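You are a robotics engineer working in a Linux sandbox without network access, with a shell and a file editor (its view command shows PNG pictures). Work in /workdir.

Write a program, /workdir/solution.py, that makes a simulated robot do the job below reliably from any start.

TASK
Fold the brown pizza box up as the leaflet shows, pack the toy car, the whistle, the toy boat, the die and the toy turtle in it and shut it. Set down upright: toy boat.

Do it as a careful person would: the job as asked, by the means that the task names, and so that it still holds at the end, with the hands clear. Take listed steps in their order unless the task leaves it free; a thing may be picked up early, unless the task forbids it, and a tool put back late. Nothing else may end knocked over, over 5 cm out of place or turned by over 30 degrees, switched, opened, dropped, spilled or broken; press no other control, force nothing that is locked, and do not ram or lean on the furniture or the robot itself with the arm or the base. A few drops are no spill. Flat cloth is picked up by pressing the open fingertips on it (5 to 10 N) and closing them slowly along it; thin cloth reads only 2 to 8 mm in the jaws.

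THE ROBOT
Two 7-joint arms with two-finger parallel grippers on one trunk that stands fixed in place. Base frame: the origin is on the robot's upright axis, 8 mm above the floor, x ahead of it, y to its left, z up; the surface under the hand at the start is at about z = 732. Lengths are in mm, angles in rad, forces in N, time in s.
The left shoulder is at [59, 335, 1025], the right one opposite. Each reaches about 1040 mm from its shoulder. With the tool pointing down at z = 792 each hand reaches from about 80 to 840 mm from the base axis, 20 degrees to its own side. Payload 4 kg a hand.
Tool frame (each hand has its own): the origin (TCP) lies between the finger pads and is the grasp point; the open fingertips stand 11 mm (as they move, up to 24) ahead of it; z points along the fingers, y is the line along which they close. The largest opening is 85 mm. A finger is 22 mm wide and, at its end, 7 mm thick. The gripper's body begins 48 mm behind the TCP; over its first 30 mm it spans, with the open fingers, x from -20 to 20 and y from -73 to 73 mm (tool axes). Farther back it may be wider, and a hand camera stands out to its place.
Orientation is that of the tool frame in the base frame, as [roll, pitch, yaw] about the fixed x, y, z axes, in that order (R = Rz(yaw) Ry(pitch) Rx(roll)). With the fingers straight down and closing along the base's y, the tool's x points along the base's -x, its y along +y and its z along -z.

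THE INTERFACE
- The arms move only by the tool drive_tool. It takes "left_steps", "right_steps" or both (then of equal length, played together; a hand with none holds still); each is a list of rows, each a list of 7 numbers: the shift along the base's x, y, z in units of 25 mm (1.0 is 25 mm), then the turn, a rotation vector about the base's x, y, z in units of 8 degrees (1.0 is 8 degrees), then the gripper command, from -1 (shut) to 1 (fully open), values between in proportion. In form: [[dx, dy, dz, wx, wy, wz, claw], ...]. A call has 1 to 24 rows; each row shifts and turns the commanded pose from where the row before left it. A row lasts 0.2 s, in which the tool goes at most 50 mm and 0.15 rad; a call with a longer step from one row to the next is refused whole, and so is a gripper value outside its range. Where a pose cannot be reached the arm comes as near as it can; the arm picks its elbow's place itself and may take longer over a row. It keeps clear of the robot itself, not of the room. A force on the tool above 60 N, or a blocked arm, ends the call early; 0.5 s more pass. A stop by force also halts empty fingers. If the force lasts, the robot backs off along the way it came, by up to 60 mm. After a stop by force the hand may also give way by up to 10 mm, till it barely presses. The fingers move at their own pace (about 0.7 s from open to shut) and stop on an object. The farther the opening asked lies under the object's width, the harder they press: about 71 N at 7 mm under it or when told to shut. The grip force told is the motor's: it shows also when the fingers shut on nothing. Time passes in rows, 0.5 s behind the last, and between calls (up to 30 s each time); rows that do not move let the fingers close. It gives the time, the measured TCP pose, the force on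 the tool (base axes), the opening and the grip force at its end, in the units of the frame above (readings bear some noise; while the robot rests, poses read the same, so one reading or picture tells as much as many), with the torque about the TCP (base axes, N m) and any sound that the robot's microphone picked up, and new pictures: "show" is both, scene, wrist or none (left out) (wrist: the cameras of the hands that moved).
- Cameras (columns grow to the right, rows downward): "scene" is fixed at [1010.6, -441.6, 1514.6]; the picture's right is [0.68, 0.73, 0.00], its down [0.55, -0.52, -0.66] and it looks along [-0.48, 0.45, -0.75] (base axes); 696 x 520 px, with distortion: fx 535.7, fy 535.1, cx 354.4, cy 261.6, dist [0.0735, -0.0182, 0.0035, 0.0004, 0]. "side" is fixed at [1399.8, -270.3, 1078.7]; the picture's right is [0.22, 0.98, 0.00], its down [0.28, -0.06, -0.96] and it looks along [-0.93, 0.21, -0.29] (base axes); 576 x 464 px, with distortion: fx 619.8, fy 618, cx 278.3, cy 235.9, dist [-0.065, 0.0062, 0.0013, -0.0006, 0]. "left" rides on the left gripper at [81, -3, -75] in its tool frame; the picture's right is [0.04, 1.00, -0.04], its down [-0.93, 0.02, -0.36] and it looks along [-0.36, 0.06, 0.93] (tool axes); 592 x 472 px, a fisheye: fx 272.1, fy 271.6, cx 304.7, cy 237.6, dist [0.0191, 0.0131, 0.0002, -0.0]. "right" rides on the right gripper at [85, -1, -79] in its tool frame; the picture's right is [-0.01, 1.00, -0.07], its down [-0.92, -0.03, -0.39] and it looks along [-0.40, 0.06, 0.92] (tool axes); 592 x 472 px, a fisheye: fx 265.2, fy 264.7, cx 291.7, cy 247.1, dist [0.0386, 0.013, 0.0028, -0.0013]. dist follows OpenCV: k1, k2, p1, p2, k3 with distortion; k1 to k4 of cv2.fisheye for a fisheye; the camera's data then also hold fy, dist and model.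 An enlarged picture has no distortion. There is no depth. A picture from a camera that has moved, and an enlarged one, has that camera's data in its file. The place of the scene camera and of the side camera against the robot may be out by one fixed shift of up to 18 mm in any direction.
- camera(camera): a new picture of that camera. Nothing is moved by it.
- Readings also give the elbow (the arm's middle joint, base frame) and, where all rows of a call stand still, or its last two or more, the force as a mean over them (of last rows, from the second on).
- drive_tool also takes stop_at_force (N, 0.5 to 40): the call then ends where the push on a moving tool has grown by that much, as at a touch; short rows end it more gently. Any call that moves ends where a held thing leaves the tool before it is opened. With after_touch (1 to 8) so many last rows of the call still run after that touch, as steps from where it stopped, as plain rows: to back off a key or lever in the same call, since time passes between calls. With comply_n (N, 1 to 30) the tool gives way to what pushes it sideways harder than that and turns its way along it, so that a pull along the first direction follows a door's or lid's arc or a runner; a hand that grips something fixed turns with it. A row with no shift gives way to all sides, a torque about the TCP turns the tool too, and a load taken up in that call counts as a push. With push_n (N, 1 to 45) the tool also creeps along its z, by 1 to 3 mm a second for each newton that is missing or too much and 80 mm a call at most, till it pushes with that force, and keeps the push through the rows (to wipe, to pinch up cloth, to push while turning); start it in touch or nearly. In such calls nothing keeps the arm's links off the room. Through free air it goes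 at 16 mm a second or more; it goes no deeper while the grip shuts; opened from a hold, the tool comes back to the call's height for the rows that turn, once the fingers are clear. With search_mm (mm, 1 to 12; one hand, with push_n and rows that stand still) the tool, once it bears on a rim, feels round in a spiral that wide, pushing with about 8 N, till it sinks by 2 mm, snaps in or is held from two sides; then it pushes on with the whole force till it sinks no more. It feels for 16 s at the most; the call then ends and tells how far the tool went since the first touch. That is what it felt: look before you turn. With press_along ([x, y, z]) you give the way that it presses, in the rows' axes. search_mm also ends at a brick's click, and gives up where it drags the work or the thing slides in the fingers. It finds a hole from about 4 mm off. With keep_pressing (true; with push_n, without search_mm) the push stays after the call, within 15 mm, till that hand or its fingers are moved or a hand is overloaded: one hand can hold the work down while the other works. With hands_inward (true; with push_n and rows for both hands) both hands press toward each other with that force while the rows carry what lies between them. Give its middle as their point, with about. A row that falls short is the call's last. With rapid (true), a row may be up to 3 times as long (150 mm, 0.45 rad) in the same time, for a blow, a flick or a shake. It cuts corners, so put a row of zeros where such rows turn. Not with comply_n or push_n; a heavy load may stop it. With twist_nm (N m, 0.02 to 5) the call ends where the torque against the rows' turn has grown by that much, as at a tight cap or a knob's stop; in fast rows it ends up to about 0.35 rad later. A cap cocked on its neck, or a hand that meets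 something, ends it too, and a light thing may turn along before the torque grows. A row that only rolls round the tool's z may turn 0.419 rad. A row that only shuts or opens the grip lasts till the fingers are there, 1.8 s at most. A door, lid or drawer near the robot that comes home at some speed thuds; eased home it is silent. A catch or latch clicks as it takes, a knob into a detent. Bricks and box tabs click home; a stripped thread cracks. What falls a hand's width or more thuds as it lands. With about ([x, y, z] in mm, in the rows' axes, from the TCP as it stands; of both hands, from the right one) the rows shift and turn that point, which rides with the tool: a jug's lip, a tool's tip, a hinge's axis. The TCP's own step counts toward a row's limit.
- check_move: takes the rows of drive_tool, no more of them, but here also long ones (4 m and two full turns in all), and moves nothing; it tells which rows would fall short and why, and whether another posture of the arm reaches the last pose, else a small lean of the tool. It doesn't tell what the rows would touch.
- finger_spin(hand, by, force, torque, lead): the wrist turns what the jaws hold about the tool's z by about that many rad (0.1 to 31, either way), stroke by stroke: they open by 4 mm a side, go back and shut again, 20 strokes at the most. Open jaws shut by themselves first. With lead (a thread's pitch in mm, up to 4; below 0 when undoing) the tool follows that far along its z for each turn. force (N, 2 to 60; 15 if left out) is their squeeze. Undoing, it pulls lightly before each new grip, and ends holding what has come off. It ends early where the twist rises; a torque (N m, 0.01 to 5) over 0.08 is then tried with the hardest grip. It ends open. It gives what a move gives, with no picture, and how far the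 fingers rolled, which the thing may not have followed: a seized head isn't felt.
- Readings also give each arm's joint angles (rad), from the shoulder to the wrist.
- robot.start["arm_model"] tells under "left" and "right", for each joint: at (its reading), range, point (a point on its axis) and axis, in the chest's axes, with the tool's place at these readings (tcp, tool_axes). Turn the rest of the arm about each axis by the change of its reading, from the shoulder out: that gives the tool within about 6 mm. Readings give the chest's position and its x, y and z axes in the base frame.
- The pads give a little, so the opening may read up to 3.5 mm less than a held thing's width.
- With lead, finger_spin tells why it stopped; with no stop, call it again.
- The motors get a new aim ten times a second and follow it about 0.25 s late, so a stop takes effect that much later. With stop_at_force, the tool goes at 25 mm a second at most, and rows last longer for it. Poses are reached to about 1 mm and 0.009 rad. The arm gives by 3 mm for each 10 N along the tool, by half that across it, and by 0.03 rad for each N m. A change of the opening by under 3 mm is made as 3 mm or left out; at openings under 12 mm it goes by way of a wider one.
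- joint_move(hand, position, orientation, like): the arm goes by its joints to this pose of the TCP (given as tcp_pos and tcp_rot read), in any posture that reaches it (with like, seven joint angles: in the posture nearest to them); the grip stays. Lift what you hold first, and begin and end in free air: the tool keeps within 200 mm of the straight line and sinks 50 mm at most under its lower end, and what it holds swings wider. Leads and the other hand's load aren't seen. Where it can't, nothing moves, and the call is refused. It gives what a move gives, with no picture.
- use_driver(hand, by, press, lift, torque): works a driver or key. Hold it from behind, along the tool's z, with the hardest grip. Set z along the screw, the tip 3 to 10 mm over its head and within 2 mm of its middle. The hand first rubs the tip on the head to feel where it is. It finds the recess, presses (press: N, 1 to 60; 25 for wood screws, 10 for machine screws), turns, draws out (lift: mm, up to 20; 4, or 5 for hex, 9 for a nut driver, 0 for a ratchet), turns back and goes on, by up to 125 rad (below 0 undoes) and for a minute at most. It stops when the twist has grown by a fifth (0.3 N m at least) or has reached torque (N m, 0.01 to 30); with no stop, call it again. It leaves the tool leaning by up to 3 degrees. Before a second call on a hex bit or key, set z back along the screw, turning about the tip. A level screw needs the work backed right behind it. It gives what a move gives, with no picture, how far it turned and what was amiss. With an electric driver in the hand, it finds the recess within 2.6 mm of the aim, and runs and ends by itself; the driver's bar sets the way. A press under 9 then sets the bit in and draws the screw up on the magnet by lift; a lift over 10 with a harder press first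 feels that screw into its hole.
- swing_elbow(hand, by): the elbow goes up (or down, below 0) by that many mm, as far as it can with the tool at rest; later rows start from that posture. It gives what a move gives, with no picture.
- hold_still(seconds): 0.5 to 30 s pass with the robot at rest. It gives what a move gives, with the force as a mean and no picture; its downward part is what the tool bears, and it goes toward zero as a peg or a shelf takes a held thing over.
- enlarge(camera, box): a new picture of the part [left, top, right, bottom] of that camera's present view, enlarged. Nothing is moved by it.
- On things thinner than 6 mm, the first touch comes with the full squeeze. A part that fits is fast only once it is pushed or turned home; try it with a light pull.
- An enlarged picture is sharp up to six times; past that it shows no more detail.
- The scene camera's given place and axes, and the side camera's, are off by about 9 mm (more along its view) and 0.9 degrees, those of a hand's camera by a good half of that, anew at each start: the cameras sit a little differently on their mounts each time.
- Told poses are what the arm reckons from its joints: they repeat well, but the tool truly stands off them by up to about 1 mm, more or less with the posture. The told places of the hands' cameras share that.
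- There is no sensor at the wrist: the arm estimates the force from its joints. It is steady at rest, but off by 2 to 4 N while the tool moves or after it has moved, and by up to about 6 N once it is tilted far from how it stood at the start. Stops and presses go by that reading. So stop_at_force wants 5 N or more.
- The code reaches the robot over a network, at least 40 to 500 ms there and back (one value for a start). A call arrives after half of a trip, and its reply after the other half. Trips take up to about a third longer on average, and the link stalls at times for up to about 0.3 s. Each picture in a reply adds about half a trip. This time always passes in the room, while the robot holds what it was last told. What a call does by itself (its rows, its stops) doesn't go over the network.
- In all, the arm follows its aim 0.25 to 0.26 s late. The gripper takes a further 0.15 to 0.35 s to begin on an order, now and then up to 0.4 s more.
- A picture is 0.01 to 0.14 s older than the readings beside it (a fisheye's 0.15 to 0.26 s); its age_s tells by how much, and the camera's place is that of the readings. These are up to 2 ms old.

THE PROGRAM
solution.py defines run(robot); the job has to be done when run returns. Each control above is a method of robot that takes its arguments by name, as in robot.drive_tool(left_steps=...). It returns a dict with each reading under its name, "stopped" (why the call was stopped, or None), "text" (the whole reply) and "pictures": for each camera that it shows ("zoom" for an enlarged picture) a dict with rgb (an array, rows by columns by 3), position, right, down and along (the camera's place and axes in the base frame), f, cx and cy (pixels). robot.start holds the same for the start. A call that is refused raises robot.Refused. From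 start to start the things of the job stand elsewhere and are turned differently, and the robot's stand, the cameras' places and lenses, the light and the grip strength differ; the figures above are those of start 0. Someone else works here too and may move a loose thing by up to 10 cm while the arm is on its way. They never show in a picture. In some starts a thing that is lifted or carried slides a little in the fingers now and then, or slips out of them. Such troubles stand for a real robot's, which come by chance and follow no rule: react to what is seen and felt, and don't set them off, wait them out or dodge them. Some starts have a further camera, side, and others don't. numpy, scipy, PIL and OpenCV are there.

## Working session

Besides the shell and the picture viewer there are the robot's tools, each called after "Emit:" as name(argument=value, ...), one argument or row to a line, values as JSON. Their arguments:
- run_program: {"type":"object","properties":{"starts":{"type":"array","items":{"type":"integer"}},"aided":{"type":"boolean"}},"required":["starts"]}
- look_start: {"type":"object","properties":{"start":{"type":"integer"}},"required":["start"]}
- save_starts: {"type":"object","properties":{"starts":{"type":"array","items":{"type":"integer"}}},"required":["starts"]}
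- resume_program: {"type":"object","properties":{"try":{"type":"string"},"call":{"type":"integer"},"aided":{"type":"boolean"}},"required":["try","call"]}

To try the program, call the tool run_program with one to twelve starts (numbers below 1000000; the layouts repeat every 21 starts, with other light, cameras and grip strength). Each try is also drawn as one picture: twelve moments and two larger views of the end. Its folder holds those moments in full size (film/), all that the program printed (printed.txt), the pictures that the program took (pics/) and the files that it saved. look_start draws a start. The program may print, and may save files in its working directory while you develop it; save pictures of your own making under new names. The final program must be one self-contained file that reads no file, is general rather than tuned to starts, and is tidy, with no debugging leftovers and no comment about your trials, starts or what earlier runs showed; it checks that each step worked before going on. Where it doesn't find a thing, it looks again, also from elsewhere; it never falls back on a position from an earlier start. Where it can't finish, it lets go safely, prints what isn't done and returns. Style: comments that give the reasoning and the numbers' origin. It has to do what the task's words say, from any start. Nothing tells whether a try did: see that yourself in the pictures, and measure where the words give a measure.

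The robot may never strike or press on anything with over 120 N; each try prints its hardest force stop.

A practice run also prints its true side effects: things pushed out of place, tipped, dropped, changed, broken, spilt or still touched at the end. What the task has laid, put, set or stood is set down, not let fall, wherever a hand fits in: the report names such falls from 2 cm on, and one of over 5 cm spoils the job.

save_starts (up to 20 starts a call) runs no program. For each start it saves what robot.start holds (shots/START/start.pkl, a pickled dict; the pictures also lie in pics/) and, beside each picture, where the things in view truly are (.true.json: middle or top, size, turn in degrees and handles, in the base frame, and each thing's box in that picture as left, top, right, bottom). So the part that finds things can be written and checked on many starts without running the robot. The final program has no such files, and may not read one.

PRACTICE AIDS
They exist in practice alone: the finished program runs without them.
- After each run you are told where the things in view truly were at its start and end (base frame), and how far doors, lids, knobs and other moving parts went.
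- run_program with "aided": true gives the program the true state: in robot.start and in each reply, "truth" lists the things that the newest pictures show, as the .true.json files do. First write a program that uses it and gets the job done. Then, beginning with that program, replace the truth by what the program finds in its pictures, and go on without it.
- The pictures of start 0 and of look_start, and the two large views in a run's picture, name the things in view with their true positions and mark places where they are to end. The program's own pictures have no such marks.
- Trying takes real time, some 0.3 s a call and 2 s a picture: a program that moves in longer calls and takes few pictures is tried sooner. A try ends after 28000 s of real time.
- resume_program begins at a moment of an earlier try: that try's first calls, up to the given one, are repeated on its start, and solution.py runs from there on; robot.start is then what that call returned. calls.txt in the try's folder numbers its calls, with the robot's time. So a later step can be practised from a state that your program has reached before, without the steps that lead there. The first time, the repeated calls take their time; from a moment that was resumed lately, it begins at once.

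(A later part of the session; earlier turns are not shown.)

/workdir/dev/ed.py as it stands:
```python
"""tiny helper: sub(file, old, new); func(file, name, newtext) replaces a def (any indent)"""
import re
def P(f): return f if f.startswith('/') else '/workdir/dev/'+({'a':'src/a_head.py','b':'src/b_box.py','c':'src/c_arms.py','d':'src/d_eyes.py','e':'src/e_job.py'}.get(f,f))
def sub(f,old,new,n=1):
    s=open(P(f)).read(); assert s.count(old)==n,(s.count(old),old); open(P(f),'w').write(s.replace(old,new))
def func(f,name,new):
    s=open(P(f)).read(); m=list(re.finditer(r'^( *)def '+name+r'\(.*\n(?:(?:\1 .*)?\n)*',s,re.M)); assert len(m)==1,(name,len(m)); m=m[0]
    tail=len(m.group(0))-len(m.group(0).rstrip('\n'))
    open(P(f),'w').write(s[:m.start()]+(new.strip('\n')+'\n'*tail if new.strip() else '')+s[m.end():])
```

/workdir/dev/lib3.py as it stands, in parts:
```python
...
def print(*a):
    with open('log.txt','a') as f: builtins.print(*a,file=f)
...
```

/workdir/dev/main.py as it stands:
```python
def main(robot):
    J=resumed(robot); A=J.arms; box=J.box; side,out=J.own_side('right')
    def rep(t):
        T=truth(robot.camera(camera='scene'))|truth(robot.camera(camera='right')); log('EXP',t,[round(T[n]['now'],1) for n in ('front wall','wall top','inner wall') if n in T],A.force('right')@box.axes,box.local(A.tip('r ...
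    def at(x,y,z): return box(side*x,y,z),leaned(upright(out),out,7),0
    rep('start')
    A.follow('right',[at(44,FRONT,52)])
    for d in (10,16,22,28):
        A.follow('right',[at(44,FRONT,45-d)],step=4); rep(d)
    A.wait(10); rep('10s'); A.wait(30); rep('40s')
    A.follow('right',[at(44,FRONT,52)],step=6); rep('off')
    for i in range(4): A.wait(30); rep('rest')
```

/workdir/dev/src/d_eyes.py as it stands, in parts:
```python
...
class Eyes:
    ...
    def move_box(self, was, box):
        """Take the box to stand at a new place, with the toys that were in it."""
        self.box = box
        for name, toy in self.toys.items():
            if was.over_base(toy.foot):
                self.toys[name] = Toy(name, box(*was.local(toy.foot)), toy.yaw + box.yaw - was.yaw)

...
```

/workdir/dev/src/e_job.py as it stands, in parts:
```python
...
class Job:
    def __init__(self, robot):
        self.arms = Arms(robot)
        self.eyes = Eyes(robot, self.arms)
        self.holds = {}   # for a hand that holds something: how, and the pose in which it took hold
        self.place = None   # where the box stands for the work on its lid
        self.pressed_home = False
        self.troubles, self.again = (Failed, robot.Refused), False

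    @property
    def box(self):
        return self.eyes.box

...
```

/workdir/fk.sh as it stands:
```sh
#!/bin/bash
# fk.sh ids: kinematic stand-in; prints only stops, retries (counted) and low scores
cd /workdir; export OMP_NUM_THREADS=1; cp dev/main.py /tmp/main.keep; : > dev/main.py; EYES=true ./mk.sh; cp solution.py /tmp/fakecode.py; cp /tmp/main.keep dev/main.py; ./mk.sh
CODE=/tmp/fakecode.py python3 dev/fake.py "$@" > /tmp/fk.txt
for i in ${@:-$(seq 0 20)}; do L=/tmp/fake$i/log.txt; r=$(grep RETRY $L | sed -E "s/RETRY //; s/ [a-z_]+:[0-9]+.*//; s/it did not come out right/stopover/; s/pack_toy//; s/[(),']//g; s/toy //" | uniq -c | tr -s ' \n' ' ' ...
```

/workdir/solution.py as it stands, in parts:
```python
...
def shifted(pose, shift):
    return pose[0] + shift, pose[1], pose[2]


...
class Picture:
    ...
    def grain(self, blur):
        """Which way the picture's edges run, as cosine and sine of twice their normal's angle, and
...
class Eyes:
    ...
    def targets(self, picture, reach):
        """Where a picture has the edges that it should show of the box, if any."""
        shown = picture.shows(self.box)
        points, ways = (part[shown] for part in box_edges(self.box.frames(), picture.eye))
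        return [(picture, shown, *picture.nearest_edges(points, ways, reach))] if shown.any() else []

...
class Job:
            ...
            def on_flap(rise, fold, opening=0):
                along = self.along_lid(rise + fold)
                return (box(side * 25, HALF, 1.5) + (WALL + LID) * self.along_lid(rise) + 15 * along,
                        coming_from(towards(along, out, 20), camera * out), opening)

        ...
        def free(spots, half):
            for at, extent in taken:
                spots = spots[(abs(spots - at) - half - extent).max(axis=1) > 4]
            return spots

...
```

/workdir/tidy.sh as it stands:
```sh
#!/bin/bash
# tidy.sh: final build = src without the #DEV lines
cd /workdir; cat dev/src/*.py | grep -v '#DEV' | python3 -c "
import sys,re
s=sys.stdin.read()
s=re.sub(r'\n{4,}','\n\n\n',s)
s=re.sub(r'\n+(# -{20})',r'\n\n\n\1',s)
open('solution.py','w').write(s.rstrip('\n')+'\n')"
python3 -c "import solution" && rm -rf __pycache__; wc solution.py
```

```bash
cd /workdir/dev; python3 - <<'E'
from ed import *
sub('d',"toy.yaw + box.yaw - was.yaw)","toy.yaw + box.yaw - was.yaw, toy.roll)")
sub('e','''        self.pressed_home = False
        self.troubles, self.again = (Failed, robot.Refused), False
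''','''        self.pressed_home, self.again = False, False
        # What a step is tried again after. The last two come of a picture with nothing to fit to.
        self.troubles = Failed, robot.Refused, cv2.error, np.linalg.LinAlgError
''')
E
cd ..; sed -n '/# --- Sides and ears/,/# --- The front wall/p; /def lid_is_flat/,/# --- Packing/p' dev/src/e_job.py
```

```text
    # --- Sides and ears -----------------------------------------------------------------

    def press_base(self, hand, how):
        """Pin the base to the table with the shut fingers, leaning out of the other hand's way.

        The arm is a spring of about 1.7 N/mm, so the depth asked for sets the force: 31 N near
        the middle against the push on a side's edge, 16 N farther out for the ears. Pressed down,
        the arm also pushes away from the robot, by a quarter of that.
        """
        if self.holds.get(hand, [None])[0] == how:
            return
        for either in HANDS:
            self.let_go(either)
        self.stand_aside(OTHER[hand])
        x, depth = {'firm press': (15, 18), 'light press': (45, 8)}[how]

        def route(lean):
            box, (side, out) = self.box, self.own_side(hand)
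            axes = leaned(leaned(upright(out), out, 25), self.near(), lean)
            return [[(box(side * x, 0, z), axes, 0) for z in (70, 12)],
                    [(box(side * x, 0, 6 - depth) - X * depth / 4, axes, 0)]]

        down, press = self.approach(self.start, hand, route, (0, 10, 20))
        self.arms.follow(hand, down[1:])
        self.holds[hand] = how, shifted(down[1], -5 * Z)
        self.arms.follow(hand, [shifted(down[1], -5 * Z)] + press, step=6)
        if self.arms.force(hand)[2] < depth / 2:
            raise Failed(f'the {hand} hand does not bear on the base')
        was = self.box
        self.eyes.look()
        if was.shift_to(self.box) > 20:
            raise Failed('the box has moved')

    def hold_side(self, hand, y, then):
        """Take hold of a standing side, with the camera away from the front wall. The function
        then makes the box's further way from the pose of that hold; this way is returned."""
        for either in HANDS:
            self.let_go(either)
        self.stand_aside(OTHER[hand])

        def route(lean):
            box, (side, _) = self.box, self.own_side(hand)
            grip = box(side * HALF, y, 14), leaned(upright(box.y), box.y, lean), 36
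            return [[shifted(grip, 56 * Z + 2 * side * box.x)], [grip], then(grip)]

        leans = (10, 18, 0, -8) if self.box.y[0] < 0 else (0, -8, -16)
        _, down, way = self.approach(self.start, hand, route, leans)
        self.arms.follow(hand, down, step=15)
        self.pinch(hand, 1, 6, 'the side')
        self.holds[hand] = 'side', down[0]
        return way

    def carried(self, pose, origin, yaw, pitch=0, pivot=0):
        """The pose of a hand that holds the box, once it has taken the box to that place and
        raised the lid's end by the pitch, about the line y = pivot."""
        goal = Box(origin, yaw)
        tip, axes = goal(*self.box.local(pose[0])), goal.axes @ self.box.axes.T @ pose[1]
        tilt, middle = turn(goal.x, pitch), goal(0, pivot, 0)
        return middle + tilt @ (tip - middle), tilt @ axes, 0

    def places_beside(self, hand, box):
        """Where along a flat side the upright hand reaches, with no toy under its fingers and its
        camera clear of the leaflet."""
        side, _ = self.own_side(hand)
        toys = Blocks([self.eyes.leaflet] + [toy.block() for toy in self.eyes.toys.values()])
        places = []
        for y in (0, 20, -20, 40, -40):
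            fingers = np.array([box(side * (SIDE_EDGE + x), y + along, 5)
                                for x in (5, 16, 27, 34) for along in (-28, -14, 0, 14, 28)])
            wrist, camera = box(side * (SIDE_EDGE + 5), y, 333), box(side * (SIDE_EDGE + 105), y, 105)
            if (toys.distance(fingers).min() > 5 and toys.distance(camera[None]) > 40
                    and np.linalg.norm(wrist - self.arms.chains[hand].shoulder) < 715):
                places.append(y)
        return places

    def make_room(self):
        """Slide the blank by its right side, if a toy lies too close to the left one or the far
        ears are a long reach. It goes no farther right than where that side lay, and so stays on
        the table."""
        box = self.box
        toys = np.array([toy.foot for toy in self.eyes.toys.values()])
        room = np.minimum(32, Blocks(box.blocks()).distance(toys) - 1)

        # Where the wrists will be for the ears and the front wall, and how far they reach with ease.
        wrists = [('left', 110, 110, 345, 760), ('left', 110, -110, 345, 760), ('right', 110, 110, 345, 700),
                  ('right', 110, -110, 345, 700), ('right', 335, -85, 250, 715)]
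        # Where the left camera will be for the ears; its middle is best 48 or more from the leaflet.
        cameras = [(self.own_side('left')[0] * 217, y, 108) for y in (105, -105)]

        def slid(move, part=1):
            return Box(box.origin + move * (part, part, 0), box.yaw + move[2] * part, box.folds)

        def cost(move):
            reaches = [np.linalg.norm(slid(move)(self.own_side(hand)[0] * x, y, z) - self.arms.chains[hand].shoulder)
                       - easy for hand, x, y, z, easy in wrists]
            tight = 48 - self.arms.leaflet.distance(np.array([slid(move)(*camera) for camera in cameras]))
            return 3 * np.maximum(0, [*reaches, *tight]).sum() + np.linalg.norm(move * (1, 2, 2)) + 30 * move.any()

        moves = itertools.product(range(-100, 26, 25), (0, -12, -24, -36), range(-32, 33, 8))
        for move in sorted(map(np.array, moves), key=cost):
            way = [slid(move, part) for part in (0.2, 0.4, 0.6, 0.8, 1)]
            if all(self.places_beside('left', there) for there in way[-2:]) and all(
                    (Blocks(there.blocks()).distance(toys) > room).all() for there in way):
                break
        else:
            raise Failed('there is no room beside the left side')
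        log('   plan room', move, 'score 20 cpu 0')  #DEV
        if move.any():
            slide = self.hold_side('right', 0, lambda grip: [self.carried(grip, at.origin, at.yaw) for at in way])
            self.arms.follow('right', slide, step=12, carrying=True)
            self.eyes.box = way[-1]
            self.let_go('right')

    def fold_side(self, hand, top):
        """Raise a flat side from the table and bend it over to the top angle.

        No finger fits under card that lies flat. So the narrow faces of both open fingers are
        pressed on its cut edge, 15 mm deep (about 18 N) or on a second go 18, and one of them rises
        with the edge by friction. 7 mm up the other one takes over, with its tip well below the edge.
        """
        self.eyes.find_toys(TOYS)
        if hand == 'left':
            self.make_room()
        self.press_base(OTHER[hand], 'firm press')
        box, (side, out), gap = self.box, self.own_side(hand), 40
        top += 6 * (box.folds['side', side] > 60)   # it has sprung back too far once
        deep = -18 if self.again else -15

        def route(y):
            def on_edge(x_first, z_first, x_second, z_second):
                apart = (x_first - x_second) * out + (z_first - z_second) * Z
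                across = unit(apart + np.sqrt((gap + 4) ** 2 - apart @ apart) * upright(out)[:, 1])
                camera = unit(np.cross(Z, across))
                middle = box(side * (SIDE_EDGE + (x_first + x_second) / 2), y, (z_first + z_second) / 2)
                return middle + FINGER * camera, np.stack([camera, across, np.cross(camera, across)], 1), gap

            def on_face(fold, opening=gap):
                c, s = cos_sin(fold)
                axes = leaned(upright(out), out, np.clip((fold - 60) / 3, 0, 20))
                touch = box(side * (HALF + 28 * c + 1.5 * s), y, 1.5 + 28 * s - 1.5 * c)
                return touch + FINGER * axes[:, 0], axes, opening

            back = [on_face(fold, gap + 6) for fold in (top, 120, 90)]
            return [[on_edge(7, 55, 11, 55), on_edge(7, 8, 11, 8)],
                    [on_edge(7, -2, 11, -2), on_edge(deep, -2, deep + 6, -2)],
                    [on_edge(deep, 7, deep + 6, 0), on_edge(deep, 7, deep, 0), on_edge(deep + 6, 7, deep, 0)],
                    [on_edge(deep + 4, 13, deep - 2, 13), on_edge(deep - 5, 18, deep - 5, 18)],
                    [on_face(fold) for fold in np.linspace(75, top, 8)],
                    back + [shifted(back[-1], 25 * out + z * Z) for z in (12, 45)]]

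        down, press, pry, under, over, away = self.start(hand, route, self.places_beside(hand, box))
        for way, step in ((down[1:], 40), (press, 4), (pry, 2), (under, 3), (over, 6)):
            self.arms.follow(hand, way, step)
        self.arms.wait(10)   # a crease that is held bent springs back some 12 degrees less
        self.arms.follow(hand, away, step=15)

    def fold_ear(self, hand, end, top):
        """Sweep an ear round its crease with the shut fingers, 36 mm out from it."""
        self.press_base(OTHER[hand], 'light press')
        box, (side, out) = self.box, self.own_side(hand)
        name = ('back ear' if end > 0 else 'front ear'), side
        top += 6 * (box.folds[name] > 60)
        up, inward = towards(out, Z, 82), towards(Z, -out, 82)

        def route(camera, lean):
            axes = leaned(leaned(upright(towards(out, self.near(), camera)), out, 10), unit(self.near() + out), lean)

            def on_ear(fold):
                along, face = towards(end * box.y, inward, fold), towards(-inward, end * box.y, fold)
                finger = abs(face @ axes[:, :2]) @ (FINGER, 7.5) + max(0, 25 * face @ axes[:, 2])
                return box(side * HALF, end * EAR, 1.5) + 14 * up + 36 * along + (1.5 + finger) * face, axes, 0

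            first = on_ear(min(-30, box.folds[name] - 14))
            return [[shifted(first, 55 * up)],
                    [first] + [on_ear(fold) for fold in np.linspace(0, top, 12)],
                    [on_ear(fold) for fold in (130, 105, 80, 55)] + [shifted(on_ear(55), 55 * up)]]

        _, sweep, away = self.start(hand, route, (0, -55, 55, -90), (0, 8, 16, 24))
        self.arms.follow(hand, sweep, step=20)
        self.arms.wait(3 if end > 0 else 1)
        self.arms.follow(hand, away, step=30)

    def square_side(self, hand):
        """Folding its ears pulls a side open by some degrees; a push to square takes that back."""
        self.press_base(OTHER[hand], 'light press')
        box, (side, out) = self.box, self.own_side(hand)

        def route(lean):
            axes = leaned(upright(out), self.near(), lean)
            return [[(box(side * x, -50, z), axes, 0)
                     for x, z in ((115, 70), (115, 25), (92, 25), (115, 25), (115, 70))]]

        way, = self.start(hand, route, (0, 10, 20))
        self.arms.follow(hand, way[1:], step=20)

    def fold_sides(self):
        for hand, top in (('right', 161), ('left', 157)):
            self.fold(('side', self.own_side(hand)[0]), 85, 78, self.fold_side, hand, top)

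    def fold_ears(self):
        """A back ear under some 80 degrees would prop the back wall open."""
        for hand in HANDS:
            side, _ = self.own_side(hand)
            self.box.folds['side', side] -= 5
            self.fold(('back ear', side), 89, 80, self.fold_ear, hand, 1, 160)
            self.fold(('front ear', side), 83, 72, self.fold_ear, hand, -1, 155)
        self.fold(('side', side), 86, 80, self.square_side, 'right')

    # --- The front wall -----------------------------------------------------------------
    def lid_is_flat(self):
        """Once it has been raised upright, it rests at about 40 degrees."""
        return self.box.folds['back'] < 27

    def along_lid(self, rise):
        return towards(self.box.y, Z, rise)

    def under_lid(self, hand, rise, lean, camera, reach=130, opening=85):
        """The pose that bears the straight lid, risen so far, on one finger under its wing's
        edge. The other finger is then in front of it, ready to pinch."""
        side, out = self.own_side(hand)
        (c, s), (lean_c, lean_s) = cos_sin(rise), cos_sin(lean)
        x = np.interp(lean, (25, 35), (106, 100))
        below = ((110 - x) * lean_c + FINGER) / lean_s
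        return (self.box(side * x, HALF + reach * c + 1.5 * s - opening / 2, 1.5 + reach * s - below),
                leaned(upright(camera * out), out, lean), opening)

    def lifting_legs(self, hand, lean, camera, first, reach=160):
        """Legs that come in beside the lid, go under it where it has risen to the first angle,
        and raise it upright. A low lid is taken far out, to stay above the toys."""
        out = self.own_side(hand)[1]
        up = [self.under_lid(hand, rise, lean, camera, np.interp(rise, (30, 70), (reach, 130)))
              for rise in np.linspace(first, 92, 10)]
        return [[shifted(up[0], 28 * out + z * Z) for z in (60, 0)], up[:1], up[1:]]

    def hold_front(self, hand, x=50, leans=(25, 15, 35)):
        """Take over the hold on the front wall, leaning out of the other hand's way."""
        def route(lean, camera):
            box, (side, out) = self.box, self.own_side(hand)
            axes = leaned(upright(camera * out), out, lean)
            return [[(box(side * x, FRONT, z), axes, 36)] for z in (80, 10 + lean / 2)]

        if hand not in self.holds:
            _, down = self.approach(self.start, hand, route, leans, (1, -1), crowded=True)
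            self.arms.follow(hand, down, step=20)
            self.pinch(hand, 7, 12, 'the front wall')
            self.holds[hand] = 'front', down[0]
        self.let_go(OTHER[hand])

    def settle(self, hand):
        """Work on the lid rolls the box by a few degrees in the hand that holds it. Loosened
        for a moment, that hand lets it lie flat again."""
        self.arms.grip(hand, 22)
        self.pinch(hand, 7, 12, 'the front wall')

    def work_place(self):
        """Where to stand the box for the rest: near where it is and clear of the toys, far enough
        out for the arms to work on the lid, and near enough to reach the front wall."""
        box = self.box
        toys = np.reshape([toy.foot for toy in self.eyes.toys.values() if not box.over_base(toy.foot)], (-1, 3))
        best = 590 - abs(box.origin[1] + 80) / 5

        def cost(place):
            gaps = np.linalg.norm(np.maximum(0, abs(toys - place)[:, :2] - 83), axis=1)
            return (abs(place[0] - best) + abs(place[1] - box.origin[1] + 10) / 2
                    + 5 * np.maximum(0, 55 - gaps).sum())

        return min((vec(best + x, box.origin[1] + y, box.origin[2])
                    for x in range(-60, 11, 10) for y in (0, -10, -20, -30)), key=cost)

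    def turn_round(self):
        """Take the box by its front wall and turn its lid towards the robot: the arms do not reach
        over a lid that stands on the far side. It turns clockwise, away from the leaflet. While the
        lid is flat, the box is lifted and tipped to clear the toys. Returns the way that sets it down."""
        self.park('left')
        if self.place is None:
            self.eyes.find_toys(TOYS)
            self.place = Box(self.work_place(), 90)
        place, flat = self.place, self.lid_is_flat()

        def route(lean, first_pitch, swerve):
            box = self.box
            spin = (place.yaw - box.yaw + 250) % 360 - 250
            grip = box(-40, FRONT, 22), leaned(upright(-box.x), -box.x, lean), 36

            def at(part, lift):
                middle = box.origin + (place.origin - box.origin) * part - swerve * np.sin(np.pi * part) * (X + Y / 2)
                return self.carried(grip, middle + 32 * flat * lift * Z, box.yaw + spin * part,
                                    flat * lift * (first_pitch + (8 - first_pitch) * part), -HALF)

            return [[shifted(grip, 60 * Z)], [grip],
                    [at(0, 0.3), at(0, 0.7)] + [at(part, 1) for part in np.linspace(0, 1, 3 + int(abs(spin) / 7))],
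                    [at(1, lift) for lift in (0.7, 0.4, 0.2, 0.1, 0)]]

        choices = ([25], (8, 3), (0, 40, 80, 120, 160)) if flat else ((10, 0, 25), [0], [0])
        _, down, around, set_down = self.approach(self.start, 'right', route, *choices, crowded=flat)
        self.arms.follow('right', down, step=20)
        self.pinch('right', 7, 12, 'the front wall')
        self.holds['right'] = 'front', down[0]
        self.arms.follow('right', around, step=20, carrying=True)
        self.eyes.move_box(self.box, Box(place.origin, place.yaw, self.box.folds))
        return set_down

    def stand_box(self, yaw=90):
        """Stand the box at the work place, turned so, unless it is there already."""
        self.place = Box(self.place.origin, yaw)
        if self.box.shift_to(self.place) > 35:
            self.clear_hands()
            self.arms.follow('right', self.turn_round(), carrying=True)
            self.let_go('right')
            self.eyes.look()

    def fold_flap(self, hand):
        """Raise the lid, which folds the back wall; then pinch the flap and twist it over. The
        lid is lowered meanwhile, so that the wrist need not turn so far. A lid that is still flat
        is laid on the finger, as the box is set down from its turn. It is borne near the box: that
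        loads the back wall's crease 1.6 times as much as the lid's own, so it gives way first."""
        set_down = None
        if self.lid_is_flat():
            set_down = self.turn_round()
            self.box.folds['back'] = 25
        else:
            self.stand_box()
            self.hold_front(OTHER[hand], 40)
        arms, box, (side, out) = self.arms, self.box, self.own_side(hand)

        def route(lean, lowest, camera):
            def on_flap(rise, fold, opening=0):
                along = self.along_lid(rise + fold)
                return (box(side * 25, HALF, 1.5) + (WALL + LID) * self.along_lid(rise) + 15 * along,
                        coming_from(towards(along, out, 20), camera * out), opening)

            legs = self.lifting_legs(hand, lean, camera, *((33, 125) if set_down else (30, 160)))
            axes = legs[1][0][1]
            onto = ([self.under_lid(hand, 90, lean, camera, opening=gap) for gap in (70, 55, 40, 30, 20)]
                    + [(box(side * x, HALF - 8.5, z), axes, 20) for x, z in ((90, 160), (62, 188), (48, 206))]
                    + [shifted(on_flap(90, 0, gap), -box.y * (gap - 3) / 2) for gap in (20, 12, 6)])
            free = on_flap(50, 70, 50)
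            return legs + [onto, [on_flap(90, 0)],
                           [on_flap(90 + (lowest - 90) * part, 125 * part) for part in np.linspace(0.07, 1, 14)],
                           [on_flap(lowest + (50 - lowest) * part ** 2, 125 - 55 * part) for part in np.linspace(0.2, 1, 6)]
                           + [free, free, shifted(free, -50 * free[1][:, 2])]]

        beside, under, up, onto, grip, twist, away = self.start(hand, route, (38, 31, 25), (40, 30, 20), (-1, 1))
        arms.follow(hand, beside[1:])
        arms.follow(hand, under, step=10)
        if set_down:
            arms.follow(OTHER[hand], set_down, carrying=True)
        arms.follow(hand, up, step=15)
        arms.follow(hand, onto + grip, step=12)
        self.pinch(hand, 1, 6, 'the flap')
        arms.follow(hand, twist, step=15)
        arms.follow(hand, away, step=20)
        box.folds['back'] = 38
        self.settle(OTHER[hand])

    def twist_wing(self, hand):
        """Raise the lid, pinch a wing and twist it in. The finger inside stops it near 120
        degrees, which leaves it about half folded."""
        self.stand_box()
        self.hold_front(OTHER[hand])
        arms, box, (side, out) = self.arms, self.box, self.own_side(hand)

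        def route(lean, lowest, camera):
            def on_wing(rise, fold, opening=0):
                along = towards(out, self.along_lid(rise + 90), fold)
                return (box(side * WING, HALF, 1.5) + 122 * self.along_lid(rise) + 19 * along,
                        coming_from(towards(self.along_lid(rise), along, 45), camera * along), opening)

            free = on_wing(52, 58, 30)
            return self.lifting_legs(hand, lean, camera, min(32, box.folds['back'] - 8)) + [
                [shifted(on_wing(90, 0, gap), -box.y * (gap - 3) / 2) for gap in (85, 70, 55, 40, 30, 20, 12, 6)],
                [on_wing(90, 0)],
                [on_wing(90 + (lowest - 90) * part, 118 * part) for part in np.linspace(0.07, 1, 14)],
                [on_wing(lowest + (52 - lowest) * part, 118 - 60 * part) for part in np.linspace(0.15, 1, 7)]
                + [free, free, shifted(free, -55 * free[1][:, 2])]]

        beside, under, up, onto, grip, twist, away = self.start(hand, route, (35, 25), (60, 45), (-1, 1))
        for way, step in ((beside[1:], 40), (under, 10), (up, 15), (onto + grip, 12)):
            arms.follow(hand, way, step)
        self.pinch(hand, 1, 6, 'a wing')
        arms.follow(hand, twist, step=15)
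        arms.follow(hand, away, step=20)
        self.settle(OTHER[hand])

    def pinch_wing(self, hand):
        """Raise the lid on one finger and squeeze the half folded wing nearly flat on it with the
        other. Only a wing that then rests square goes inside the side when the lid shuts."""
        self.stand_box()
        self.hold_front(OTHER[hand])
        box, (side, out) = self.box, self.own_side(hand)

        def route(last_lean, camera):
            def fork(rise, fold):
                (c, s), (rise_c, rise_s) = cos_sin(fold), cos_sin(rise)
                behind = box(side * (WING - 24), HALF + 2 + 190 * rise_c, (WALL + LID) * rise_s - 36)
                span = out * (24 + 25 * c + 1.5 * s) + box.y * (1.5 * c - 25 * s - 2)
                way = side * unit(np.cross(Z, span))
                axes = leaned(upright(camera * way), way, np.interp(fold, (50, 158), (rise / 6 - 3, last_lean)))
                return behind + span / 2 + FINGER * camera * axes[:, 0], axes, np.linalg.norm(span)

            up = [fork(rise, 50) for rise in np.linspace(min(40, box.folds['back'] - 4), 90, 8)]
            up = [shifted(up[0], 50 * out + 40 * Z), shifted(up[0], 40 * out)] + up
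            squeeze = [fork(90, fold) for fold in np.linspace(60, 158, 9)]
            return [up, squeeze, [opened(pose, pose[2] + 4) for pose in (up + squeeze)[::-1]]]

        up, squeeze, away = self.start(hand, route, (35, 25), (1, -1))
        self.arms.follow(hand, up[1:], step=15)
        self.arms.follow(hand, squeeze, step=5)
        self.arms.grip(hand, 8.3)   # the wing is then at 162 degrees, and comes to rest at 95
        self.arms.wait(5)
        self.arms.follow(hand, away, step=20)
        self.settle(OTHER[hand])

    def square_wing(self, hand):
        self.fold(('wing', self.own_side(hand)[0]), 94, 88, self.pinch_wing, hand)

    def fold_lid(self):
        self.fold('flap', 62, 48, self.fold_flap, 'left')
        for hand in HANDS:
            self.fold(('wing', self.own_side(hand)[0]), 58, 44, self.twist_wing, hand)
            self.square_wing(hand)
        self.let_go('left')

    # --- Packing ------------------------------------------------------------------------
```

```bash
cd /workdir; ./fk.sh; ./tidy.sh; awk 'length>118' solution.py | cut -c1-130; grep -nE "log\(|DEBUG|truth|open\(|pickle|FIRST|\.scores?\b" solution.py | grep -v np.log; grep -niE "trial|earlier|start [0-9]|run [0-9]|layout" solution.py; python3 -m pyflakes solution.py 2>&1 | head; cp solution.py /tmp/solution_tidy_1.py
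```

```text
  2191  14258 113086 solution.py
            self.grains[blur] = self.grain(blur * self.data['f'] / np.linalg.norm(points.mean(axis=(0, 1)) - self.eye))
                           [on_flap(lowest + (50 - lowest) * part ** 2, 125 - 55 * part) for part in np.linspace(0.2, 1, 6)]
579:        the best and return its legs. Earlier routes are preferred. The way there keeps clear of
python3.13: No module named pyflakes
```

```bash
cd /workdir/dev; python3 - <<'E'
from ed import *
sub('d','''            self.grains[blur] = self.grain(blur * self.data['f'] / np.linalg.norm(points.mean(axis=(0, 1)) - self.eye))
''','''            distance = np.linalg.norm(points.mean(axis=(0, 1)) - self.eye)
            self.grains[blur] = self.grain(blur * self.data['f'] / distance)
''')
sub('e','''                           [on_flap(lowest + (50 - lowest) * part ** 2, 125 - 55 * part) for part in np.linspace(0.2, 1, 6)]
                           + [free, free, shifted(free, -50 * free[1][:, 2])]]
''','''                           [on_flap(lowest + (50 - lowest) * part ** 2, 125 - 55 * part)
                            for part in np.linspace(0.2, 1, 6)] + [free, free, shifted(free, -50 * free[1][:, 2])]]
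''')
E
cd ..; ./tidy.sh; python3 - <<'E'
import ast,re,builtins
src=open('/workdir/solution.py').read(); t=ast.parse(src)
defs=[n.name for n in ast.walk(t) if isinstance(n,(ast.FunctionDef,ast.ClassDef))]+[x.id for n in t.body if isinstance(n,ast.Assign) for x in ast.walk(n.targets[0]) if isinstance(x,ast.Name)]
print('unused',[d for d in set(defs) if len(re.findall(r'\b'+d+r'\b',src))<2])
st={n.id for n in ast.walk(t) if isinstance(n,ast.Name) and isinstance(n.ctx,ast.Store)}|set(defs)|{a.arg for a in ast.walk(t) if isinstance(a,ast.arg)}|set(dir(builtins))
print('undefined',{n.id for n in ast.walk(t) if isinstance(n,ast.Name)}-st)
at=[n for n in ast.walk(t) if isinstance(n,ast.Attribute)]
print('attrs never read',{n.attr for n in at if isinstance(n.ctx,ast.Store)}-{n.attr for n in at if isinstance(n.ctx,ast.Load)})
E
cp solution.py /tmp/solution_tidy_1.py
```

```text
  2192  14261 113119 solution.py
unused ['__call__']
undefined {'Rotation', 'itertools', 'trouble', 'np', 'cv2', 're', 'contextlib'}
attrs never read set()
```

Emit:
run_program(
  starts=[4201,4204,4206,4207,4209,4210,4211,4213,4218,4212,4202,4216],
)

```text
start 4201: the program ran to its end; ended at 992 s after 567 calls; force stops 0; side effects: none; picture: runs/073_start4201/film.png
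truly, at the start (base frame, mm): brown pizza box middle [538.0, -72.0, 748.0], turned -111.0 degrees; toy car middle [664.0, 43.0, 758.0], turned 165.0 degrees; brown pizza box inside top [540.0, -72.0, 749.0], turned -111.0 degrees; whistle middle [367.0, 55.0, 755.0], turned 166.0 degrees; toy boat middle [355.0, 112.0, 760.0], turned -177.0 degrees; die middle [607.0, 76.0, 759.0], turned 44.0 degrees; toy turtle middle [847.0, 12.0, 757.0], turned -64.0 degrees; brown pizza box right side middle [502.0, -167.0, 748.0], turned to 0.0 degrees (shut 90.0, open 0.0); brown pizza box right back ear middle [597.0, -203.0, 748.0], turned to 0.0 degrees (shut 90.0, open 0.0); box leaflet middle [621.0, 252.0, 879.0], turned -6.0 degrees; brown pizza box right front ear middle [405.0, -130.0, 748.0], turned to -0.0 degrees (shut 90.0, open 0.0); brown pizza box left front ear middle [477.0, 61.0, 748.0], turned to -0.0 degrees (shut 90.0, open 0.0); brown pizza box back wall middle [634.0, -108.0, 748.0], turned to -0.0 degrees (shut 90.0, open 0.0); brown pizza box front wall middle [443.0, -35.0, 748.0], turned to -0.0 degrees (shut 90.0, open 0.0); brown pizza box right lid wing middle [694.0, -230.0, 748.0], turned to 0.0 degrees (shut 90.0, open 0.0); brown pizza box wall top middle [420.0, -27.0, 748.0], turned to 0.0 degrees (shut 90.0, open 0.0)
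truly, at the end (base frame, mm): brown pizza box middle [590.0, -101.0, 748.0], turned 90.0 degrees; toy car middle [545.0, -62.0, 761.0], turned -180.0 degrees; brown pizza box inside top [588.0, -101.0, 749.0], turned 90.0 degrees; whistle middle [618.0, -59.0, 758.0], turned 179.0 degrees; toy boat middle [546.0, -144.0, 763.0], turned -178.0 degrees; die middle [584.0, -99.0, 762.0], turned 90.0 degrees; toy turtle middle [622.0, -134.0, 760.0], turned -18.0 degrees; box leaflet middle [621.0, 252.0, 879.0], turned -6.0 degrees; brown pizza box left back ear middle [511.0, -159.0, 768.0], turned to 89.4 degrees (shut 90.0, open 0.0); brown pizza box left side middle [590.0, -182.0, 769.0], turned to 90.0 degrees (shut 90.0, open 0.0); brown pizza box left lid wing middle [585.0, -177.0, 770.0], turned to 93.1 degrees (shut 90.0, open 0.0); folded orange t-shirt middle [511.0, 501.0, 778.0], turned 85.0 degrees; brown pizza box back wall middle [507.0, -101.0, 769.0], turned to 87.5 degrees (shut 90.0, open 0.0); folded orange t-shirt middle [501.0, 498.0, 756.0], turned 82.0 degrees; brown pizza box lid middle [583.0, -101.0, 786.0], turned to 94.6 degrees (shut 90.0, open 0.0); brown pizza box left front ear middle [668.0, -156.0, 768.0], turned to 89.5 degrees (shut 90.0, open 0.0)
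truly, parts that move: brown pizza box right side turns from 90 (shut) to 0 (open) degrees: 0 at the start, 0 to 147.1 on the way, 89.6 at the end; brown pizza box right back ear turns from 90 (shut) to 0 (open) degrees: 0 at the start, -30.8 to 155.9 on the way, 89.5 at the end; brown pizza box right front ear turns from 90 (shut) to 0 (open) degrees: -0 at the start, -30.8 to 153.3 on the way, 89.5 at the end; brown pizza box left front ear turns from 90 (shut) to 0 (open) degrees: -0 at the start, -21.8 to 154.7 on the way, 89.5 at the end; brown pizza box back wall turns from 90 (shut) to 0 (open) degrees: -0 at the start, -1.4 to 89.9 on the way, 87.5 at the end; brown pizza box front wall turns from 90 (shut) to 0 (open) degrees: -0 at the start, -0 to 90.7 on the way, 89.3 at the end; brown pizza box right lid wing turns from 90 (shut) to 0 (open) degrees: 0 at the start, 0 to 165.9 on the way, 87.9 at the end; brown pizza box wall top turns from 90 (shut) to 0 (open) degrees: 0 at the start, 0 to 97.9 on the way, 88.4 at the end

start 4204: the program ran to its end; ended at 925 s after 524 calls; force stops 0; side effects: none; picture: runs/073_start4204/film.png
truly, at the start (base frame, mm): brown pizza box middle [497.0, -71.0, 739.0], turned -97.0 degrees; toy car middle [589.0, 90.0, 748.0], turned 165.0 degrees; brown pizza box inside top [499.0, -72.0, 740.0], turned -97.0 degrees; whistle middle [313.0, 39.0, 746.0], turned -73.0 degrees; toy boat middle [353.0, 104.0, 752.0], turned -30.0 degrees; die middle [763.0, 38.0, 749.0], turned 178.0 degrees; toy turtle middle [698.0, 61.0, 747.0], turned -39.0 degrees; box leaflet middle [565.0, 253.0, 870.0], turned -1.0 degrees; brown pizza box left side middle [509.0, 30.0, 739.0], turned to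 0.0 degrees (shut 90.0, open 0.0); brown pizza box left front ear middle [406.0, 42.0, 739.0], turned to -0.0 degrees (shut 90.0, open 0.0); brown pizza box left back ear middle [610.0, 18.0, 739.0], turned to 0.0 degrees (shut 90.0, open 0.0); brown pizza box right front ear middle [382.0, -160.0, 739.0], turned to -0.0 degrees (shut 90.0, open 0.0); brown pizza box right side middle [485.0, -173.0, 739.0], turned to 0.0 degrees (shut 90.0, open 0.0); brown pizza box front wall middle [396.0, -59.0, 739.0], turned to -0.0 degrees (shut 90.0, open 0.0); brown pizza box wall top middle [372.0, -57.0, 739.0], turned to 0.0 degrees (shut 90.0, open 0.0); brown pizza box inner wall middle [349.0, -54.0, 739.0], turned to 0.0 degrees (shut 90.0, open 0.0)
truly, at the end (base frame, mm): brown pizza box middle [586.0, -79.0, 739.0], turned 90.0 degrees; toy car middle [544.0, -41.0, 751.0], turned 180.0 degrees; brown pizza box inside top [585.0, -79.0, 740.0], turned 90.0 degrees; whistle middle [619.0, -39.0, 749.0], turned -2.0 degrees; toy boat middle [548.0, -121.0, 755.0], turned -179.0 degrees; die middle [571.0, -78.0, 752.0], turned 88.0 degrees; toy turtle middle [618.0, -121.0, 750.0], turned -179.0 degrees; box leaflet middle [565.0, 253.0, 870.0], turned -1.0 degrees; brown pizza box left back ear middle [507.0, -137.0, 759.0], turned to 89.3 degrees (shut 90.0, open 0.0); folded orange t-shirt middle [442.0, 486.0, 768.0], turned 90.0 degrees; brown pizza box left lid wing middle [581.0, -157.0, 762.0], turned to 87.4 degrees (shut 90.0, open 0.0); brown pizza box left side middle [586.0, -161.0, 759.0], turned to 89.9 degrees (shut 90.0, open 0.0); folded orange t-shirt middle [432.0, 482.0, 747.0], turned 88.0 degrees; brown pizza box back wall middle [504.0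, -79.0, 759.0], turned to 87.0 degrees (shut 90.0, open 0.0); brown pizza box lid middle [579.0, -79.0, 778.0], turned to 94.5 degrees (shut 90.0, open 0.0); brown pizza box left front ear middle [664.0, -135.0, 759.0], turned to 89.5 degrees (shut 90.0, open 0.0)
truly, parts that move: brown pizza box left side turns from 90 (shut) to 0 (open) degrees: 0 at the start, 0 to 144 on the way, 89.9 at the end; brown pizza box left front ear turns from 90 (shut) to 0 (open) degrees: -0 at the start, -22.5 to 155.3 on the way, 89.5 at the end; brown pizza box left back ear turns from 90 (shut) to 0 (open) degrees: 0 at the start, -22.5 to 159.1 on the way, 89.3 at the end; brown pizza box right front ear turns from 90 (shut) to 0 (open) degrees: -0 at the start, -35.9 to 149.4 on the way, 89.5 at the end; brown pizza box right side turns from 90 (shut) to 0 (open) degrees: 0 at the start, 0 to 148.3 on the way, 89.7 at the end; brown pizza box front wall turns from 90 (shut) to 0 (open) degrees: -0 at the start, -0 to 90.8 on the way, 89.3 at the end; brown pizza box wall top turns from 90 (shut) to 0 (open) degrees: 0 at the start, 0 to 94.5 on the way, 85.5 at the end; brown pizza box inner wall turns from 90 (shut) to 0 (open) degrees: 0 at the start, 0 to 109.2 on the way, 93.4 at the end

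start 4206: the program ran to its end; ended at 818 s after 521 calls; force stops 0; side effects: none; picture: runs/073_start4206/film.png
truly, at the start (base frame, mm): brown pizza box middle [553.0, -32.0, 741.0], turned -96.0 degrees; toy car middle [743.0, 159.0, 751.0], turned -97.0 degrees; brown pizza box inside top [555.0, -32.0, 743.0], turned -96.0 degrees; whistle middle [924.0, 171.0, 748.0], turned -22.0 degrees; toy boat middle [390.0, 113.0, 754.0], turned 6.0 degrees; die middle [507.0, 138.0, 751.0], turned -115.0 degrees; toy turtle middle [839.0, 164.0, 749.0], turned 120.0 degrees; brown pizza box right side middle [543.0, -134.0, 741.0], turned to 0.0 degrees (shut 90.0, open 0.0); brown pizza box right front ear middle [440.0, -123.0, 741.0], turned to -0.0 degrees (shut 90.0, open 0.0); brown pizza box right back ear middle [644.0, -143.0, 741.0], turned to 0.0 degrees (shut 90.0, open 0.0); box leaflet middle [660.0, 323.0, 872.0], turned 5.0 degrees; brown pizza box front wall middle [451.0, -22.0, 741.0], turned to -0.0 degrees (shut 90.0, open 0.0); brown pizza box wall top middle [427.0, -20.0, 741.0], turned to 0.0 degrees (shut 90.0, open 0.0); brown pizza box inner wall middle [404.0, -18.0, 741.0], turned to 0.0 degrees (shut 90.0, open 0.0); brown pizza box back wall middle [655.0, -42.0, 741.0], turned to -0.0 degrees (shut 90.0, open 0.0); brown pizza box right lid wing middle [745.0, -143.0, 741.0], turned to 0.0 degrees (shut 90.0, open 0.0)
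truly, at the end (base frame, mm): brown pizza box middle [584.0, -40.0, 741.0], turned 91.0 degrees; toy car middle [545.0, 2.0, 754.0], turned 1.0 degrees; brown pizza box inside top [582.0, -40.0, 743.0], turned 91.0 degrees; whistle middle [539.0, -78.0, 751.0], turned -89.0 degrees; toy boat middle [616.0, -80.0, 757.0], turned 2.0 degrees; die middle [582.0, -44.0, 754.0], turned 90.0 degrees; toy turtle middle [618.0, -7.0, 752.0], turned 160.0 degrees; box leaflet middle [660.0, 323.0, 872.0], turned 5.0 degrees; brown pizza box left back ear middle [506.0, -99.0, 762.0], turned to 89.3 degrees (shut 90.0, open 0.0); brown pizza box left lid wing middle [580.0, -117.0, 764.0], turned to 90.3 degrees (shut 90.0, open 0.0); brown pizza box left side middle [585.0, -122.0, 762.0], turned to 89.9 degrees (shut 90.0, open 0.0); folded orange t-shirt middle [501.0, 550.0, 771.0], turned 96.0 degrees; folded orange t-shirt middle [492.0, 545.0, 750.0], turned 93.0 degrees; brown pizza box back wall middle [502.0, -41.0, 762.0], turned to 87.0 degrees (shut 90.0, open 0.0); brown pizza box lid middle [577.0, -40.0, 780.0], turned to 94.8 degrees (shut 90.0, open 0.0); brown pizza box left front ear middle [663.0, -95.0, 762.0], turned to 89.5 degrees (shut 90.0, open 0.0)
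truly, parts that move: brown pizza box right side turns from 90 (shut) to 0 (open) degrees: 0 at the start, 0 to 146.6 on the way, 89.6 at the end; brown pizza box right front ear turns from 90 (shut) to 0 (open) degrees: -0 at the start, -28.5 to 152.1 on the way, 89.5 at the end; brown pizza box right back ear turns from 90 (shut) to 0 (open) degrees: 0 at the start, -28.4 to 157.1 on the way, 89.3 at the end; brown pizza box front wall turns from 90 (shut) to 0 (open) degrees: -0 at the start, -0 to 90.7 on the way, 89.3 at the end; brown pizza box wall top turns from 90 (shut) to 0 (open) degrees: 0 at the start, 0 to 94.3 on the way, 85.7 at the end; brown pizza box inner wall turns from 90 (shut) to 0 (open) degrees: 0 at the start, 0 to 109.7 on the way, 93.2 at the end; brown pizza box back wall turns from 90 (shut) to 0 (open) degrees: -0 at the start, -1.3 to 90.2 on the way, 87 at the end; brown pizza box right lid wing turns from 90 (shut) to 0 (open) degrees: 0 at the start, 0 to 153.8 on the way, 90.1 at the end

start 4207: the program ran to its end; ended at 935 s after 534 calls; force stops 0; side effects: none; picture: runs/073_start4207/film.png
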